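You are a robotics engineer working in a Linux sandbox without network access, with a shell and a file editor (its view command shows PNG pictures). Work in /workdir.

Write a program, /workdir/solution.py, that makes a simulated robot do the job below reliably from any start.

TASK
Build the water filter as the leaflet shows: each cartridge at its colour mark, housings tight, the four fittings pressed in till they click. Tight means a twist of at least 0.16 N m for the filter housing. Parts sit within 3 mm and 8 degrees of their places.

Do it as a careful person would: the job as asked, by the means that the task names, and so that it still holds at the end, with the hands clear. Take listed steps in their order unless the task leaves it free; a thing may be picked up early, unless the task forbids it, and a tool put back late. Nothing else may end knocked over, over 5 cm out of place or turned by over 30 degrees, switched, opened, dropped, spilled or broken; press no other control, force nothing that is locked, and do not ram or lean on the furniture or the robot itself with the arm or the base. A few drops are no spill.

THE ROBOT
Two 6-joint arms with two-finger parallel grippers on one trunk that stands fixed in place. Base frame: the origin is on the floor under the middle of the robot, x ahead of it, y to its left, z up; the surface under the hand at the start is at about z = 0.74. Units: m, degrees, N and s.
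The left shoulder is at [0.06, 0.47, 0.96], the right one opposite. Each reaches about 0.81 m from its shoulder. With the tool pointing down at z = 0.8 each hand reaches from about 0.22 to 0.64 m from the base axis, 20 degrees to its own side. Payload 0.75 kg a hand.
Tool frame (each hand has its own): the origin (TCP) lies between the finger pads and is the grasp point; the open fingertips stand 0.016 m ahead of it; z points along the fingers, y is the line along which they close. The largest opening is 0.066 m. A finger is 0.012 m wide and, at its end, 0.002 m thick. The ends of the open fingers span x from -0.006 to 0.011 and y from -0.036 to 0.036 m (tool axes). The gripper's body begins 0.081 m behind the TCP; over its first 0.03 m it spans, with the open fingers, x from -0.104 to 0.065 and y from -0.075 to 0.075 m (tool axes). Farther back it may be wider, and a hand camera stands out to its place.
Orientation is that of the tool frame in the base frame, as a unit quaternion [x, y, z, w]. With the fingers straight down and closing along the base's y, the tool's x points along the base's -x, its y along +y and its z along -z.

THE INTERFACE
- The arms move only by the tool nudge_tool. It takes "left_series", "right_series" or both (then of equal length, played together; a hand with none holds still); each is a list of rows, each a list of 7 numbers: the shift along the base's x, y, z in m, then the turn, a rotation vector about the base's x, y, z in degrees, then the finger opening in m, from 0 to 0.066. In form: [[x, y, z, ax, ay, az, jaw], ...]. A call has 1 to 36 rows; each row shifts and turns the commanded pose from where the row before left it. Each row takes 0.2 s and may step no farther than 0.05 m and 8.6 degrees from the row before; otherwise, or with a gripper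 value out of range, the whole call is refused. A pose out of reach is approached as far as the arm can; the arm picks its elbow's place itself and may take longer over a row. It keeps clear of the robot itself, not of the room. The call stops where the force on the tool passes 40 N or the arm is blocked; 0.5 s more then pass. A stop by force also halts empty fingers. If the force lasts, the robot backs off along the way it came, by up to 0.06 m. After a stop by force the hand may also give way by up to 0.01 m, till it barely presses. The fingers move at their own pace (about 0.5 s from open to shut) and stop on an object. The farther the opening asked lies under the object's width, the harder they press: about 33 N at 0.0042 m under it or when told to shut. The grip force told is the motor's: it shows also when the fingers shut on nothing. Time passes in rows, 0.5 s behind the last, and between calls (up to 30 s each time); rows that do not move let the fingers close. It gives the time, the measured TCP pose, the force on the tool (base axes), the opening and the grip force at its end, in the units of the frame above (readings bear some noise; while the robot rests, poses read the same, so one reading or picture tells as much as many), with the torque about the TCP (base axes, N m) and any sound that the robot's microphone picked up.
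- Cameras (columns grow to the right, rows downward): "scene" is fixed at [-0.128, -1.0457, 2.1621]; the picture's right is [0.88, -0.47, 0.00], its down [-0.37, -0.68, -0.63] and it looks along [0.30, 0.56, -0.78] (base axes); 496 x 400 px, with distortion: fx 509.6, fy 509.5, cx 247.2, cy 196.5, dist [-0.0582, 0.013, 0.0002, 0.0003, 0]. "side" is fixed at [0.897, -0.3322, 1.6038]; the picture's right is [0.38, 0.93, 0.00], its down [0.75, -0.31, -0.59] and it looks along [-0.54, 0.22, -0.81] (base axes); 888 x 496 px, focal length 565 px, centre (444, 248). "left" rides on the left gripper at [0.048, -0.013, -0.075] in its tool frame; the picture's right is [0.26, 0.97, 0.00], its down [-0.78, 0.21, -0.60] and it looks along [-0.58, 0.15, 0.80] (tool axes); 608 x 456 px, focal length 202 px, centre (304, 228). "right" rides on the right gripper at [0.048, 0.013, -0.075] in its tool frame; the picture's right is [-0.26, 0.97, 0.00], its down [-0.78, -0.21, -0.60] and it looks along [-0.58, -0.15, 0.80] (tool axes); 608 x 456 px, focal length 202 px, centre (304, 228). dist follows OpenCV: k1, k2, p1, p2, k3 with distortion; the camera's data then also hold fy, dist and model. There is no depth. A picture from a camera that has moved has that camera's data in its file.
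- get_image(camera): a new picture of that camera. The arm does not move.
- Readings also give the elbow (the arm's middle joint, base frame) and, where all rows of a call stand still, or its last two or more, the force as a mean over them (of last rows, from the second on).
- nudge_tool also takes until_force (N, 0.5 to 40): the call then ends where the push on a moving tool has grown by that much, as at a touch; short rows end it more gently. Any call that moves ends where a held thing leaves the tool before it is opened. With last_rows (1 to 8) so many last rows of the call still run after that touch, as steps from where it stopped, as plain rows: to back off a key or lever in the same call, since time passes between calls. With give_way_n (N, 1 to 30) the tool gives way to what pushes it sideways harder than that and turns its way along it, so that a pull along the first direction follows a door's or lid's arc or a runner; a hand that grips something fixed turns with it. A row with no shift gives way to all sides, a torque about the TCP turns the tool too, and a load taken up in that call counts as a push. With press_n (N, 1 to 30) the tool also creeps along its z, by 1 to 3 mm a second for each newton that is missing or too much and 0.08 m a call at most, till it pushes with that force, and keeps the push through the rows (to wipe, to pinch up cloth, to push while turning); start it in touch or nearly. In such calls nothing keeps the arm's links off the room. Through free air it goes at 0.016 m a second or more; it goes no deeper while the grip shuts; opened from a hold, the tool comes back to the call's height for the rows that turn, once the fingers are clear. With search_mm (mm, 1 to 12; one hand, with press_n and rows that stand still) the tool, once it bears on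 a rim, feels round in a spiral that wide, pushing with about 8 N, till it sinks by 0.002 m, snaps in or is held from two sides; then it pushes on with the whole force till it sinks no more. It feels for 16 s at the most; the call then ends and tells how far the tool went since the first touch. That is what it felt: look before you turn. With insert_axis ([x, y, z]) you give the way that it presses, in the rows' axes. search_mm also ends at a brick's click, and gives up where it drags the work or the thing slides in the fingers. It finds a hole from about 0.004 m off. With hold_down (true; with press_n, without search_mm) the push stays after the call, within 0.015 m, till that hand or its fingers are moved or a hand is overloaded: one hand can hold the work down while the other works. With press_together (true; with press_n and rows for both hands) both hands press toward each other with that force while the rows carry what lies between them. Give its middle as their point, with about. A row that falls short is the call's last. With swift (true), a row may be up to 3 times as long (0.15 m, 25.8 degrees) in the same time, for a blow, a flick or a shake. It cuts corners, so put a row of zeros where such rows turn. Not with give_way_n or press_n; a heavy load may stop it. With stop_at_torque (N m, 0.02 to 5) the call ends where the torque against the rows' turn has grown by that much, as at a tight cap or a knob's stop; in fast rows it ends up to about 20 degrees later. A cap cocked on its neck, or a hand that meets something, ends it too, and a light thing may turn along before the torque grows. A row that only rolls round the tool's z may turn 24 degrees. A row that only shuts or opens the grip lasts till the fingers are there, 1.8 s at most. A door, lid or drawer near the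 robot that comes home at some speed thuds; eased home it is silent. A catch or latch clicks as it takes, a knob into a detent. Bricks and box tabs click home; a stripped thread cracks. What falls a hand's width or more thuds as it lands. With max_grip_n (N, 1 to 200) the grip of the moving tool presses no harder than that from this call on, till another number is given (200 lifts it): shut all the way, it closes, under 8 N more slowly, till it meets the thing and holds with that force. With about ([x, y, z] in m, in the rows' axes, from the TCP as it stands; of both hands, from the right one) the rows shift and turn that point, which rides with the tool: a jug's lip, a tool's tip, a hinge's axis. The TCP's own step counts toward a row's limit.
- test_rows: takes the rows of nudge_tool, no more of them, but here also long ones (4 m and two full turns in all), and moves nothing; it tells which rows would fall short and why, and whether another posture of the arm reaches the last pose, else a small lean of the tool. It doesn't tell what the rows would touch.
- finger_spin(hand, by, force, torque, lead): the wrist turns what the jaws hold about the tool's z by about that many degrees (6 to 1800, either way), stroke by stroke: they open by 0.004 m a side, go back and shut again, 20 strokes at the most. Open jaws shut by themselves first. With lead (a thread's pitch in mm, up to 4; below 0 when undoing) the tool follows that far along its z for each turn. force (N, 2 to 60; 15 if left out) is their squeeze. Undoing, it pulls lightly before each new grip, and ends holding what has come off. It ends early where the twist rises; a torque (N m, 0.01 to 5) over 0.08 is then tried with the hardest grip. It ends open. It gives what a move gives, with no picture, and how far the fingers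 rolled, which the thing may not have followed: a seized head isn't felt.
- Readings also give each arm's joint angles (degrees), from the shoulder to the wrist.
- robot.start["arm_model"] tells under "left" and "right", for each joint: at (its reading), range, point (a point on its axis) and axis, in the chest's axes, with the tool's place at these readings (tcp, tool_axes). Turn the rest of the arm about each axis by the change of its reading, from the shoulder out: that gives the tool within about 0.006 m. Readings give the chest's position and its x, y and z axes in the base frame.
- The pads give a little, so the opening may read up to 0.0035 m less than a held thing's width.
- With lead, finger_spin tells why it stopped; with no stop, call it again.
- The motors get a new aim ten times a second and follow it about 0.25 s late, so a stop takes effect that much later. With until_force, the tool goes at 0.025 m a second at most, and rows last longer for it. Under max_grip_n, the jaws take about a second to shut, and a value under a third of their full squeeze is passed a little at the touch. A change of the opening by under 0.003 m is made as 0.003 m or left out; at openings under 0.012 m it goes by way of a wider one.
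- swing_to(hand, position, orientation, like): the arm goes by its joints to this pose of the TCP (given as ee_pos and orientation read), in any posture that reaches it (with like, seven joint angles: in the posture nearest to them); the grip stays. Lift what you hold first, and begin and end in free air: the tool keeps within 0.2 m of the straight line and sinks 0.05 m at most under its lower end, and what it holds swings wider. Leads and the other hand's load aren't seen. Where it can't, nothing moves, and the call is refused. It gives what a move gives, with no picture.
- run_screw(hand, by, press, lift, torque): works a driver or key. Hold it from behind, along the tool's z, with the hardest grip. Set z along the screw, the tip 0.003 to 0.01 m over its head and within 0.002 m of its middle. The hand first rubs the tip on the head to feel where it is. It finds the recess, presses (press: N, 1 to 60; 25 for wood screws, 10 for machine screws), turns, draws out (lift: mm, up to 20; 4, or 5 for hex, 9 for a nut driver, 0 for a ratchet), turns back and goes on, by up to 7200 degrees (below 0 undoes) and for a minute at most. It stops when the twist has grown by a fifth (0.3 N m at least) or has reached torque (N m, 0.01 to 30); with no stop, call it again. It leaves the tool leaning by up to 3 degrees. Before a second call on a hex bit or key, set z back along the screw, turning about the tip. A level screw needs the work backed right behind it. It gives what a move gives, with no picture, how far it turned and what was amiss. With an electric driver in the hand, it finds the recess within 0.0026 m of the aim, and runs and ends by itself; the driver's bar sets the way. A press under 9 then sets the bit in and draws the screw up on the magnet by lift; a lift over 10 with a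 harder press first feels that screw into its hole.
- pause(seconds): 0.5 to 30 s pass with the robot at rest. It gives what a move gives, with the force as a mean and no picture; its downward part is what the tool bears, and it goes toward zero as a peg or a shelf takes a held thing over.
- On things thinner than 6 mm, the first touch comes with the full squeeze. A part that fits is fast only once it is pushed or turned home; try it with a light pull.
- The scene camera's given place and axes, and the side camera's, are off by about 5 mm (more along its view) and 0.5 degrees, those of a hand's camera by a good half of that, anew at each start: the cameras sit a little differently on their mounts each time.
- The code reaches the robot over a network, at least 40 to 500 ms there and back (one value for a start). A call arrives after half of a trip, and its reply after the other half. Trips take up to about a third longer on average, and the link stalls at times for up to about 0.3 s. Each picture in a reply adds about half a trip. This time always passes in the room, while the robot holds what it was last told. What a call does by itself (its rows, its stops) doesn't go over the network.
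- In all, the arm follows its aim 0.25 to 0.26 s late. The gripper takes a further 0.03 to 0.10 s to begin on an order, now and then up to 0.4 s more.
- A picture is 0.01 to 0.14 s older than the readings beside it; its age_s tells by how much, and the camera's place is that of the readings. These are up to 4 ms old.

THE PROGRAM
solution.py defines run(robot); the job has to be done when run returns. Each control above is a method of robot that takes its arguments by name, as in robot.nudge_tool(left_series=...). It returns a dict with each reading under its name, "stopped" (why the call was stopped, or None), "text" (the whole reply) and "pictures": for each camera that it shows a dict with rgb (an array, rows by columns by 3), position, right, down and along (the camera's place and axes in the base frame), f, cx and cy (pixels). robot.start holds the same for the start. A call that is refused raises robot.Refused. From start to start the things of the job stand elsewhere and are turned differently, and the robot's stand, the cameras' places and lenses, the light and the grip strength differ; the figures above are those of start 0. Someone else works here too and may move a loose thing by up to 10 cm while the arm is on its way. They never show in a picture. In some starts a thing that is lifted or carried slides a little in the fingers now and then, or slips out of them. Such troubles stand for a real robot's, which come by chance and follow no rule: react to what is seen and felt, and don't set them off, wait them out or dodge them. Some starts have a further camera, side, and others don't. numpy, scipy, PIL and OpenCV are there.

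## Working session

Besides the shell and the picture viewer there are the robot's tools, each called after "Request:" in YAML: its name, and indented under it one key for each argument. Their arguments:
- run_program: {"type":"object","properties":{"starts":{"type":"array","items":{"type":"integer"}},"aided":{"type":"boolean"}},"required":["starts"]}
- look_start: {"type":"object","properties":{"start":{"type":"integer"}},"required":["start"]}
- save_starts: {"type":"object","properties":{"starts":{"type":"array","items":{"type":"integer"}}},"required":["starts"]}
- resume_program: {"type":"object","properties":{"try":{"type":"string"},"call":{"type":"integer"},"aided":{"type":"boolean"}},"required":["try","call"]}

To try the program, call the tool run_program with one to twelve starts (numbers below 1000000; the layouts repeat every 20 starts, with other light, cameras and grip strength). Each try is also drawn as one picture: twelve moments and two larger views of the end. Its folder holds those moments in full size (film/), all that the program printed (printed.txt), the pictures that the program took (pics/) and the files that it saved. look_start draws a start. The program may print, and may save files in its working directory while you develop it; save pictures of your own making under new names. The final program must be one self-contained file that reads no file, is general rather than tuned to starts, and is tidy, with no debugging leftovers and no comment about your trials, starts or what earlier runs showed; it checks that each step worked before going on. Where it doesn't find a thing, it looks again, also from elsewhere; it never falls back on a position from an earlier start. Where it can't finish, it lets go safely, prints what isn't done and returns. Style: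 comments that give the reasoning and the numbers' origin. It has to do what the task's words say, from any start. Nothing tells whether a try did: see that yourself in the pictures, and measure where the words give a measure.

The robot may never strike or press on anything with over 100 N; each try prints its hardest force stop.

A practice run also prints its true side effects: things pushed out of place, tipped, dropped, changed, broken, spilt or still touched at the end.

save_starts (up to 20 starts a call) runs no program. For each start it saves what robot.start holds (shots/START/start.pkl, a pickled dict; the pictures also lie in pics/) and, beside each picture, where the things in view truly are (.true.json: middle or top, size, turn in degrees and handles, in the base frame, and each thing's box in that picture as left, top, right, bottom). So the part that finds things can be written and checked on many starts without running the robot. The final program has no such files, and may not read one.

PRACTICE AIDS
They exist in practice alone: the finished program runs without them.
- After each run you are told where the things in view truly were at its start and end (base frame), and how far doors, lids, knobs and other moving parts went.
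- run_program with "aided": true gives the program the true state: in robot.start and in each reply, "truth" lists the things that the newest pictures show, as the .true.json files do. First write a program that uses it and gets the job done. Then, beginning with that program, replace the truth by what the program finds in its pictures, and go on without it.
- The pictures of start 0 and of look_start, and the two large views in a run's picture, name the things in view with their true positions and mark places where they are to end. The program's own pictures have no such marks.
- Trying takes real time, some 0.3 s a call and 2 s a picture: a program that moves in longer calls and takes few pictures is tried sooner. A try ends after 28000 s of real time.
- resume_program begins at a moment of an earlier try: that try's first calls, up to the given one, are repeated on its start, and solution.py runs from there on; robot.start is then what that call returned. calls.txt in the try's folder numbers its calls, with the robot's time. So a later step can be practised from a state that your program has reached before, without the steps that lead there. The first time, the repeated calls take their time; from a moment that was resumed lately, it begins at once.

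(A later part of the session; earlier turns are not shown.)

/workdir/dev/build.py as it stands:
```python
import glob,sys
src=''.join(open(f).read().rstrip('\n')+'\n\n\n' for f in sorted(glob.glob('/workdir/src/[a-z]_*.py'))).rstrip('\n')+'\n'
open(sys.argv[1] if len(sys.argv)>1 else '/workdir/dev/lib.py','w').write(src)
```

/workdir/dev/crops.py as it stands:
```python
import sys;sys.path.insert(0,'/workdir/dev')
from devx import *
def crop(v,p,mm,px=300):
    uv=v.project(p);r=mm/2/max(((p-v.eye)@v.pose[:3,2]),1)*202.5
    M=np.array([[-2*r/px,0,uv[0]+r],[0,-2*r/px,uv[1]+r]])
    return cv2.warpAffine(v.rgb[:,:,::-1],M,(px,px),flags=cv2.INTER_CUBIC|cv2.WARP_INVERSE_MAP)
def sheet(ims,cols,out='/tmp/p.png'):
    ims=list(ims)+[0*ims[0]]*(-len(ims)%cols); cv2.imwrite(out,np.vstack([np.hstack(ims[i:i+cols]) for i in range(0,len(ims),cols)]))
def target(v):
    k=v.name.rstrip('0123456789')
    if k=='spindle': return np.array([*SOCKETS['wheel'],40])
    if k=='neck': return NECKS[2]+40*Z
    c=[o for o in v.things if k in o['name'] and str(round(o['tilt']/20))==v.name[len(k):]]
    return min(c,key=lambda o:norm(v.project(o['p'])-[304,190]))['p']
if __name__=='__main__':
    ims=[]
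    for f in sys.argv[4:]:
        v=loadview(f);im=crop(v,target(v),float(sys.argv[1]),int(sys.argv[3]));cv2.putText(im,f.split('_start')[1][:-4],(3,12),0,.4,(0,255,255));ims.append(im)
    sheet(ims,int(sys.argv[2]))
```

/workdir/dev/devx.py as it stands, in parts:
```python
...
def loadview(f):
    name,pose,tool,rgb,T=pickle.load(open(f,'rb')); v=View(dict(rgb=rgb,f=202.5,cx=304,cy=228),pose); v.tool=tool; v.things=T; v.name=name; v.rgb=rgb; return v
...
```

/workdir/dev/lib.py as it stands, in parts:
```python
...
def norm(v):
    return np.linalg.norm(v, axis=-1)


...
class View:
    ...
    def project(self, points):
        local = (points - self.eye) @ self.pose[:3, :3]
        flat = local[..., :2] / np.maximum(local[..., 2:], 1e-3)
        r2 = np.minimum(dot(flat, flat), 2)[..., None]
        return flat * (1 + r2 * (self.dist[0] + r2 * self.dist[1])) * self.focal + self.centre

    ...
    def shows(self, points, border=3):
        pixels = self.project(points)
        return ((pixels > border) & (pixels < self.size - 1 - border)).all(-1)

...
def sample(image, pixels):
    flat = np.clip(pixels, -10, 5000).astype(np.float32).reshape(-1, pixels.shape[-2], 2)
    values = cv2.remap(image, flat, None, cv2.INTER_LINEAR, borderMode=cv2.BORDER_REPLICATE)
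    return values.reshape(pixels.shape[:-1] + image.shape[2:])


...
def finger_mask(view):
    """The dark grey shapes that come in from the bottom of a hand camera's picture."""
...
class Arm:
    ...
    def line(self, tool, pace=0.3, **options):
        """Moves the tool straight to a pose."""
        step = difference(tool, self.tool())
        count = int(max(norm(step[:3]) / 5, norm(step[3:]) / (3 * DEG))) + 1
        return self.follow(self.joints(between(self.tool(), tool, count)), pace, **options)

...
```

View /tmp/p.png

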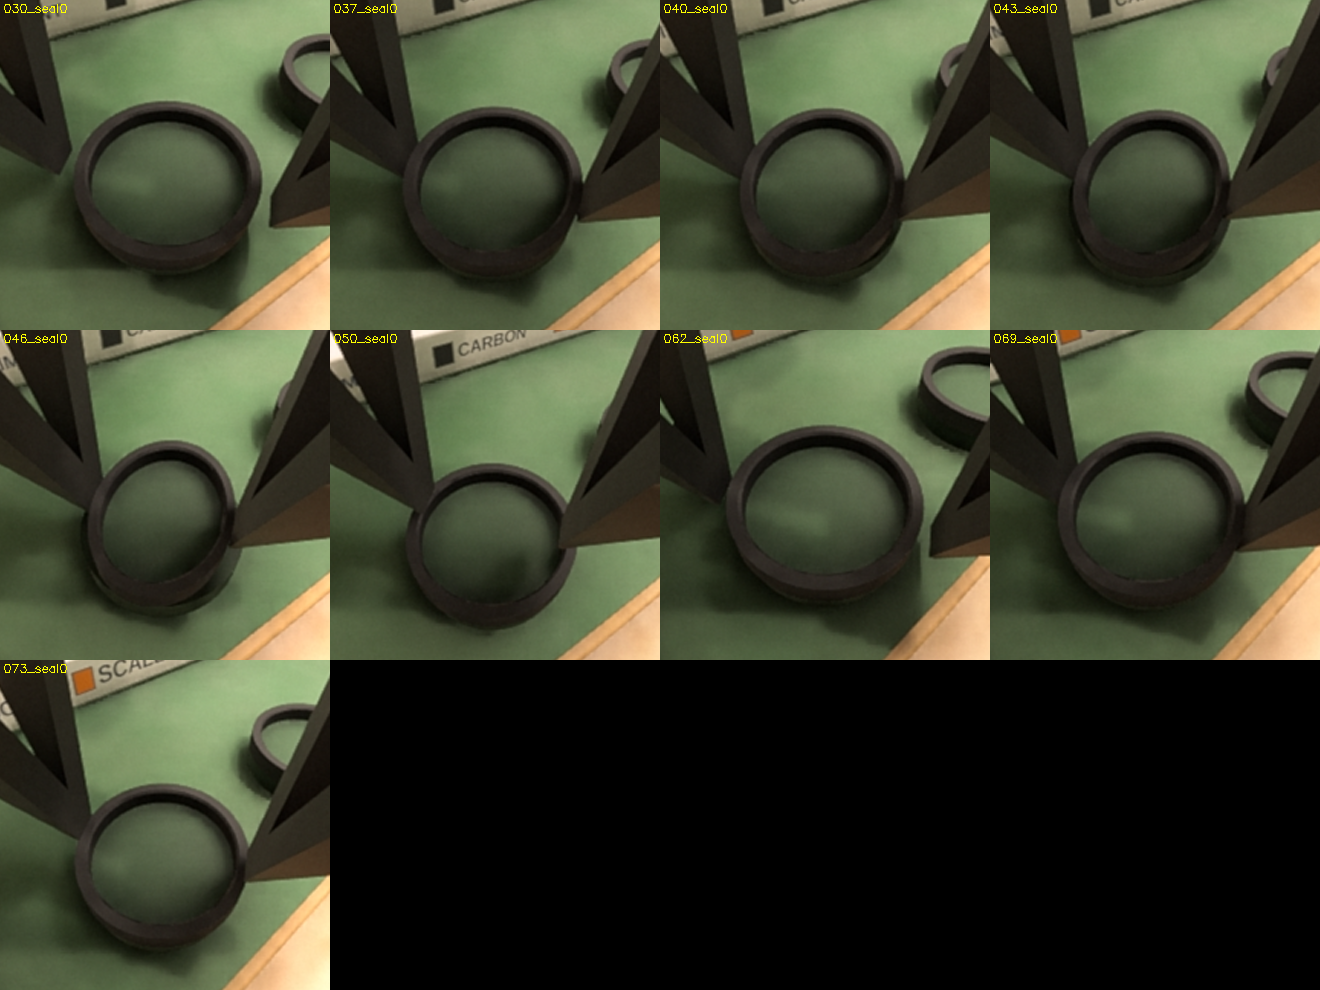

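```bash
cd /workdir
python3 - <<'E'
import sys;sys.path.insert(0,'dev')
from crops import *
ims=[crop(loadview(f),np.array([190,-365,75.]),190,400) for f in sorted(glob.glob('runs/009_start[02]/v_*spout*'))]
sheet(ims,3,'/tmp/p1.png')
# top-down mosaic of the board at holder height
acc=[]
gx,gy=np.meshgrid(np.arange(260,-60,-.7),np.arange(430,-430,-.7),indexing='ij')
P=np.stack([gx,gy,0*gx+8],-1)
for f in sorted(glob.glob('runs/009_start*/v_*')):
    v=loadview(f); uv=v.project(P); ok=v.shows(P)&(sample(finger_mask(v),uv)<.01)&(norm(P-v.eye)<300)
    im=sample(v.image,uv); im[~ok]=np.nan; acc.append(im.astype(np.float16))
m=np.nan_to_num(np.nanmedian(np.array(acc[::2]),0)).astype(np.float32)
im=(m[:,:,::-1]*255).astype(np.uint8).copy()
for y in range(-400,401,50): cv2.putText(im,str(y),(int((430-y)/.7)-10,450),0,.35,(0,255,255)); cv2.line(im,(int((430-y)/.7),425),(int((430-y)/.7),437),(0,255,255))
for x in range(-50,251,50): cv2.putText(im,str(x),(0,int((260-x)/.7)),0,.35,(0,255,255))
cv2.imwrite('/tmp/p.png',im)
E
```

```text
(no output)
```

View /tmp/p1.png

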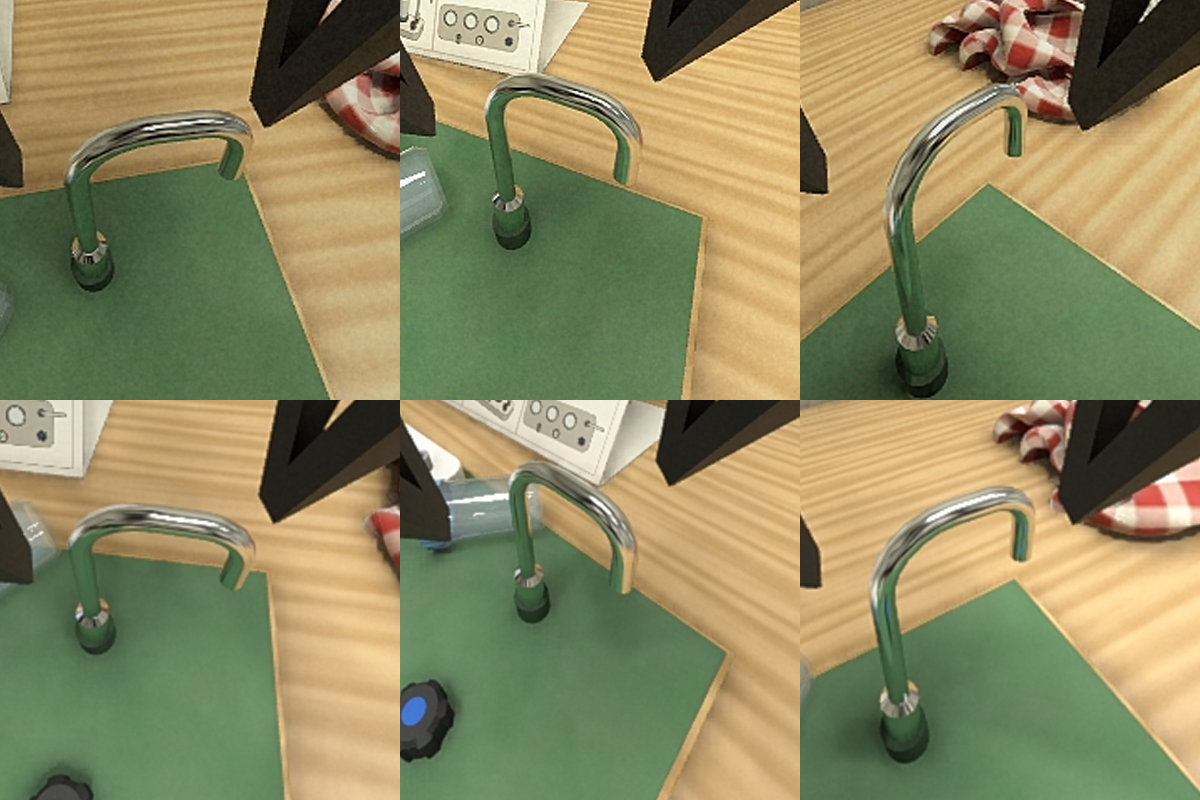

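View /tmp/p.png

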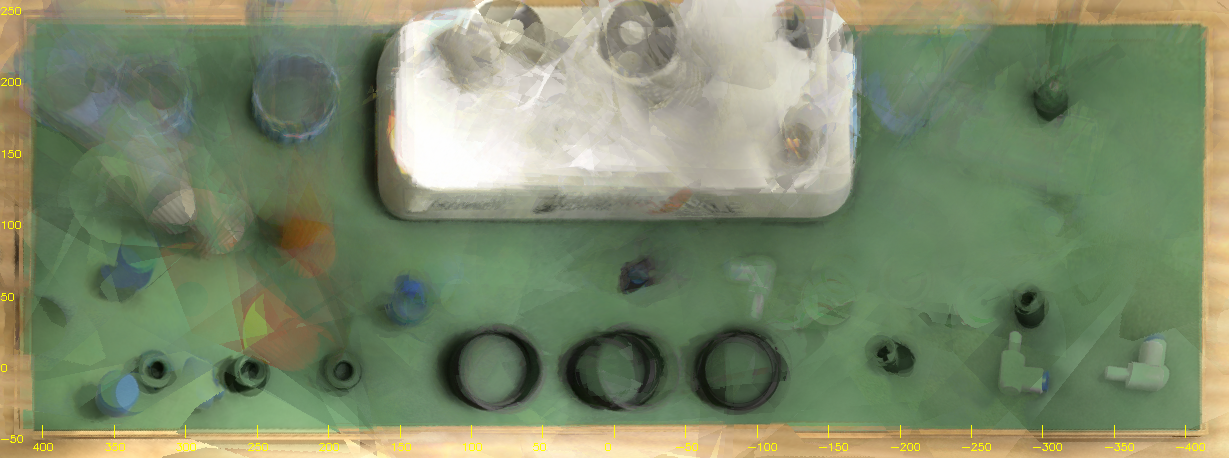

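```bash
cd /workdir; ls; ls src dev runs; wc -l src/*.py dev/*.py
```

```text
dev
pics
runs
shots
solution.py
src
start0
dev:
__pycache__
armfit.py
ba.pkl
ba.py
ba2.pkl
ba2.py
build.py
cam.py
crops.py
devx.py
edge.py
fing.py
fric.py
geo.py
hull.py
kin.py
lagfit.py
lagplot.py
last
lib.py
mv.py
rec.py
sheet.py
show.py
stiff.py
zoom.py

runs:
002_start0
003_start0
005_start0
005_start1031
005_start3
005_start7
006_start0
007_start0
008_start0
008_start7
009_start0
009_start16
009_start2
010_start7
011_start7
012_start7

src:
a_base.py
b_view.py
c_arm.py
  127 src/a_base.py
  174 src/b_view.py
  233 src/c_arm.py
   56 dev/armfit.py
   43 dev/ba.py
   47 dev/ba2.py
    3 dev/build.py
   19 dev/cam.py
   19 dev/crops.py
   89 dev/devx.py
   60 dev/edge.py
   45 dev/fing.py
   21 dev/fric.py
   68 dev/geo.py
   23 dev/hull.py
   29 dev/kin.py
   29 dev/lagfit.py
   25 dev/lagplot.py
  538 dev/lib.py
   26 dev/mv.py
   20 dev/rec.py
   11 dev/sheet.py
    6 dev/show.py
   14 dev/stiff.py
   14 dev/zoom.py
 1739 total
```

```bash
cd /workdir; cat src/a_base.py src/b_view.py
```

```text
import cv2
import numpy as np
from scipy.ndimage import gaussian_filter1d
from scipy.spatial.transform import Rotation

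# ------------------------------------------------------------------ geometry
# Lengths are in mm, angles in radians, poses are 4 x 4 matrices (or stacks of them).
DEG = np.pi / 180
X, Y, Z = np.eye(3)


def norm(v):
    return np.linalg.norm(v, axis=-1)


def unit(v):
    return v / np.maximum(norm(v), 1e-12)[..., None]


def dot(a, b):
    return (a * b).sum(-1)


def wrap(angle):
    return (angle + np.pi) % (2 * np.pi) - np.pi


def shift(p):
    p = np.asarray(p, float)
    pose = np.tile(np.eye(4), p.shape[:-1] + (1, 1))
    pose[..., :3, 3] = p
    return pose


def turn(axis, angle=1.0):
    """Rotation by the vector axis * angle."""
    v = np.asarray(angle, float)[..., None] * np.asarray(axis, float)
    pose = shift(np.zeros_like(v))
    pose[..., :3, :3] = Rotation.from_rotvec(v.reshape(-1, 3)).as_matrix().reshape(v.shape + (3,))
    return pose


def invert(pose):
    out = pose.copy()
    out[..., :3, :3] = np.swapaxes(pose[..., :3, :3], -1, -2)
    out[..., :3, 3] = -np.einsum('...ji,...j->...i', pose[..., :3, :3], pose[..., :3, 3])
    return out


def place(pose):
    return pose[..., :3, 3]


def spin(pose, vectors):
    return vectors @ np.swapaxes(pose[..., :3, :3], -1, -2)


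def carry(pose, points):
    return spin(pose, points) + (place(pose)[..., None, :] if np.ndim(points) > 1 else place(pose))


def difference(to, start):
    """Shift and rotation vector, in the outer axes, that take one pose to another."""
    rotation = to[..., :3, :3] @ np.swapaxes(start[..., :3, :3], -1, -2)
    return np.concatenate([place(to) - place(start), Rotation.from_matrix(rotation).as_rotvec()], -1)


def moved(pose, step):
    """The inverse of difference."""
    step = np.asarray(step, float)
    return shift(place(pose) + step[..., :3]) @ turn(step[..., 3:]) @ shift(-place(pose)) @ pose


def about(point, axis, angle):
    return shift(point) @ turn(axis, angle) @ shift(-np.asarray(point, float))


def between(a, b, count):
    """Poses along the straight way from a (left out) to b."""
    return moved(a, np.linspace(0, 1, count + 1)[1:, None] * difference(b, a))


def axes(x, y, z, origin=(0, 0, 0)):
    pose = shift(origin)
    u, _, v = np.linalg.svd(np.array([x, y, z], float).T)
    pose[:3, :3] = u @ v
    return pose


# ---------------------------------------------------------------- kinematics
# From robot.start["arm_model"]: waist, shoulder, elbow, then a roll-pitch-roll wrist.
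UPPER_ARM, FOREARM, HAND = np.array([59.6, 0, 300]), 300.0, 199.75
# Joint ranges that are used: short of the stops, of a straight elbow (11 degrees) and of a straight wrist.
LOW = np.array([-150, -95, 24, -160, 10, -168]) * DEG
HIGH = np.array([150, 66, 165, 160, 120, 168]) * DEG


def links(q):
    """Elbow, wrist and tool poses in the shoulder's frame."""
    q = np.moveaxis(np.asarray(q, float), -1, 0)
    elbow = turn(Z, q[0]) @ turn(Y, q[1]) @ shift(UPPER_ARM) @ turn(Y, q[2])
    wrist = elbow @ shift(FOREARM * Z) @ turn(Z, q[3]) @ turn(Y, q[4])
    return elbow, wrist, wrist @ turn(Z, q[5]) @ shift(HAND * Z)


def forward(q):
    return links(q)[2]


def inverse(tool):
    """Joints for a tool pose in the shoulder's frame (elbow up, wrist pitch positive); NaN out of reach."""
    wrist = place(tool) - HAND * tool[..., :3, 2]
    reach, upper, crank = norm(wrist), norm(UPPER_ARM), np.arctan2(UPPER_ARM[0], UPPER_ARM[2])
    far = reach > upper + FOREARM
    q0 = np.arctan2(wrist[..., 1], wrist[..., 0])
    q1 = (np.arctan2(norm(wrist[..., :2]), wrist[..., 2]) - crank
          - np.arccos(np.clip((upper ** 2 + reach ** 2 - FOREARM ** 2) / (2 * upper * reach), -1, 1)))
    q2 = np.arccos(np.clip((reach ** 2 - upper ** 2 - FOREARM ** 2) / (2 * upper * FOREARM), -1, 1)) + crank
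    m = turn(Y, -q1 - q2) @ turn(Z, -q0) @ tool
    q = np.stack([q0, q1, q2, np.arctan2(m[..., 1, 2], m[..., 0, 2]), np.arccos(np.clip(m[..., 2, 2], -1, 1)),
                  np.arctan2(m[..., 2, 1], -m[..., 2, 0])], -1)
    return np.where(far[..., None], np.nan, q)


def slack(q):
    """How far the joints are inside their ranges; below zero outside."""
    return np.nan_to_num(np.minimum(q - LOW, HIGH - q).min(-1), nan=-1.0)
# -------------------------------------------------------------------- vision
class View:
    """A picture and the pose of its camera (x right, y down, z along the view)."""

    def __init__(self, picture, pose):
        self.pose = pose
        self.image = picture['rgb'].astype(np.float32) / 255
        self.size = np.array(self.image.shape[1::-1])
        self.focal = np.array([picture['f'], picture.get('fy', picture['f'])])
        self.centre = np.array([picture['cx'], picture['cy']]) - 0.5      # pixel indices count from their middles
        self.dist = np.array(picture.get('dist', np.zeros(5)), float)
        self.blind = np.zeros(self.image.shape[:2], np.float32)

    @property
    def eye(self):
        return place(self.pose)

    def project(self, points):
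        local = (points - self.eye) @ self.pose[:3, :3]
        flat = local[..., :2] / np.maximum(local[..., 2:], 1e-3)
        r2 = np.minimum(dot(flat, flat), 2)[..., None]
        return flat * (1 + r2 * (self.dist[0] + r2 * self.dist[1])) * self.focal + self.centre

    def rays(self, pixels):
        bent = flat = (pixels - self.centre) / self.focal
        for _ in range(3):
            r2 = np.minimum(dot(flat, flat), 2)[..., None]
            flat = bent / (1 + r2 * (self.dist[0] + r2 * self.dist[1]))
        return unit(np.concatenate([flat, np.ones_like(flat[..., :1])], -1) @ self.pose[:3, :3].T)

    def at_height(self, pixels, z):
        rays = self.rays(pixels)
        return self.eye + rays * ((z - self.eye[2]) / np.minimum(rays[..., 2], -1e-3))[..., None]

    def shows(self, points, border=3):
        pixels = self.project(points)
        return ((pixels > border) & (pixels < self.size - 1 - border)).all(-1)

    def across(self, points, along, outward):
        """Pixels of edge points, their outward normals, and how far they move along these per mm."""
        pixels = self.project(points)
        slope = np.stack([(self.project(points + 0.1 * axis) - pixels) / 0.1 for axis in (X, Y, Z)], -1)
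        tangent = unit(np.einsum('nij,nj->ni', slope, along))
        normal = tangent[:, ::-1] * [-1, 1]
        gain = np.einsum('ni,nij->nj', normal, slope)
        sign = np.where(dot(gain, outward) < 0, -1, 1)[:, None]
        return pixels, normal * sign, gain * sign


def camera_pose(picture):
    return axes(picture['right'], picture['down'], picture['along'], np.array(picture['position']) * 1000)


def sample(image, pixels):
    flat = np.clip(pixels, -10, 5000).astype(np.float32).reshape(-1, pixels.shape[-2], 2)
    values = cv2.remap(image, flat, None, cv2.INTER_LINEAR, borderMode=cv2.BORDER_REPLICATE)
    return values.reshape(pixels.shape[:-1] + image.shape[2:])


def profiles(image, pixels, normal, span):
    """Values along each normal, in half pixels, averaged over three pixels along the edge."""
    steps = np.arange(-span, span + 0.25, 0.5)
    line = pixels[:, None] + steps[:, None] * normal[:, None]
    side = normal[:, None, ::-1] * [-1, 1]
    return steps, sum(sample(image, line + k * side) for k in (-1, 0, 1)) / 3


def peaks(steps, strength, count=4):
    """Places and weights (0 to 1) of each row's best maxima; a strength of 1 is a clear edge."""
    middle = strength[:, 1:-1]
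    value = np.where((middle > strength[:, :-2]) & (middle >= strength[:, 2:]), middle, 0)
    row, best = np.arange(len(value))[:, None], np.argsort(-value, axis=1)[:, :count]
    a, b, c = (strength[row, best + k] for k in range(3))
    where = steps[best + 1] + 0.5 * np.clip(0.5 * (a - c) / np.minimum(a - 2 * b + c, -1e-9), -1, 1)
    value = np.maximum(value[row, best], 0)
    return where, np.clip(value - 0.3, 0, 1) * np.sqrt(value / np.maximum(value[:, :1], 1e-9))


def align(found, weight, jacobian, mean, spread, widths, tries=0):
    """The step x for which jacobian @ x best meets one of the edges found for each point.

    The prior is N(mean, spread). Matches are soft and narrow down through widths (pixels); with tries, the
    best of so many random draws from the prior are followed too. Gives score, x, information and matches.
    """
    firm, starts = np.linalg.inv(spread), [np.zeros_like(mean)]
    if tries:
        draws = mean + np.random.default_rng(0).standard_normal((tries, len(mean))) @ np.linalg.cholesky(spread).T
        some = slice(None, None, 1 + len(found) // 150)
        miss = (draws @ jacobian[some].T)[:, :, None] - found[some]
        starts += list(draws[np.argsort(-(weight[some] * np.exp(-0.5 * (miss / widths[0]) ** 2)).max(2).sum(1))[:6]])
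    results = []
    for x in starts:
        for width in np.repeat(widths, 2):
            match = weight * np.exp(-0.5 * ((found - (jacobian @ x)[:, None]) / width) ** 2)
            share = match / (match.sum(1, keepdims=True) + 0.15) / width ** 2
            information = (jacobian.T * share.sum(1)) @ jacobian
            x = np.linalg.solve(information + firm, jacobian.T @ dot(share, found) + firm @ mean)
        results.append((match.max(1).sum() - 0.5 * (x - mean) @ firm @ (x - mean), x, information, match.max(1)))
    return max(results, key=lambda result: result[0])


def circle(centre, radius, count):
    """Points, tangents and outward directions of a level circle."""
    angle = (np.arange(count) + 0.5) / count * 2 * np.pi
    out = np.stack([np.cos(angle), np.sin(angle), 0 * angle], -1)
    return np.array(centre) + radius * out, np.cross(Z, out), out


def outline(low, high, radius, z, spacing):
    """The same for a level rectangle with round corners."""
    middle, half = (np.array(low) + high) / 2, (np.array(high) - low) / 2 - radius
    corners = np.c_[middle + half * [[1, 1], [-1, 1], [-1, -1], [1, -1]], [z] * 4]
    points, outs = [], []
    for k, (a, b) in enumerate(zip(corners, np.roll(corners, -1, 0))):
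        arc, side = int(radius * 1.6 / spacing), int(norm(b - a) / spacing)
        angle = np.r_[k + (np.arange(arc) + 0.5) / max(arc, 1), [k + 1] * side] * np.pi / 2
        outs.append(np.stack([np.cos(angle), np.sin(angle), 0 * angle], -1))
        points.append(a + np.r_[[0] * arc, (np.arange(side) + 0.5) / side][:, None] * (b - a) + radius * outs[-1])
    return np.vstack(points), np.cross(Z, np.vstack(outs)), np.vstack(outs)


# ----------------------------------------------------------- the fixed things
# The work frame has the board's axes and its origin on the board under the middle seal. The figures were
# measured by bundle adjustment of hand-camera pictures.
TABLE = -11.0
BOARD = (-38.9, -416.1), (248.5, 415.2)
MANIFOLD, DECK = ((109.0, -165.2), (236.2, 164.3)), 31.4
NECKS = [np.array([189.2, 27.75 + k * 88.0, 0]) for k in (1, 0, -1)]
NECK_TOP = 53.3
SOCKETS = {'elbow': (129.2, 71.8), 'meter': (129.2, -16.3), 'spout': (203.4, -132.5), 'wheel': (141.1, -132.4)}
SEALS = [np.array([0, k * 88.0, 0]) for k in (1, 0, -1)]


def landmarks():
    """Edges of the fixed things: points, tangents, outward directions, and the colour step across each.

    Facing is 1 for an edge that shows only on the camera's side, -1 only on the far side, 0 for any.
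    """
    grey = np.ones(3) / 3
    edges = [(outline(*BOARD, 0, 0, 12), np.array([1, -0.5, -0.3]) / 0.04, 0),
             (outline(*MANIFOLD, 24.5, DECK, 5.5), np.array([-0.3, 0, -0.7]) / 0.05, 0)]
    for neck in NECKS:
        edges += [(circle(neck + NECK_TOP * Z, 19.8, 20), grey / 0.03, 0),
                  (circle(neck + 56.3 * Z, 5.8, 8), -grey / 0.03, 0),
                  (circle(neck + DECK * Z, 23.0, 16), grey / 0.03, 1)]
    for name, top, radius, hole in (('elbow', 47.6, 9.1, 4.1), ('meter', 47.6, 9.1, 4.1), ('spout', 47.0, 10.5, 5.6)):
        edges += [(circle((*SOCKETS[name], top), hole, 10), grey / 0.03, 0),
                  (circle((*SOCKETS[name], top), radius, 14), grey / 0.03, -1),
                  (circle((*SOCKETS[name], DECK), radius, 14), grey / 0.03, 1)]
    columns = [(*edge, np.tile(step, (len(edge[0]), 1)), np.full(len(edge[0]), facing))
               for edge, step, facing in edges]
    return [np.concatenate(column) for column in zip(*columns)]


LANDMARKS = landmarks()


def register(view, spread, stages):
    """Moves the view's camera till the fixed edges fit. Gives the information gained and the share that fit."""
    points, along, outward, step, facing = LANDMARKS
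    prior, information, matched = view.pose, np.zeros((6, 6)), np.zeros(1)
    for span, widths, tries in stages:
        use = view.shows(points) & ((facing == 0) | (facing * dot(unit(view.eye - points), outward) > 0.05))
        use &= sample(view.blind, view.project(points)) < 0.01
        if use.sum() < 20:
            return np.zeros((6, 6)), 0.0
        pixels, normal, gain = view.across(points[use], along[use], outward[use])
        steps, colours = profiles(view.image, pixels, normal, span)
        strength = 2 * gaussian_filter1d(dot(colours, step[use, None]), 1.5, axis=1, order=1)
        found, weight = peaks(steps, strength * (profiles(view.blind, pixels, normal, span)[1] < 0.01))
        jacobian = -np.c_[gain, np.cross(points[use] - view.eye, gain)]
        _, x, information, matched = align(found, weight, jacobian, difference(prior, view.pose), spread, widths, tries)
        view.pose = moved(view.pose, x)
    return information, matched.mean()
```

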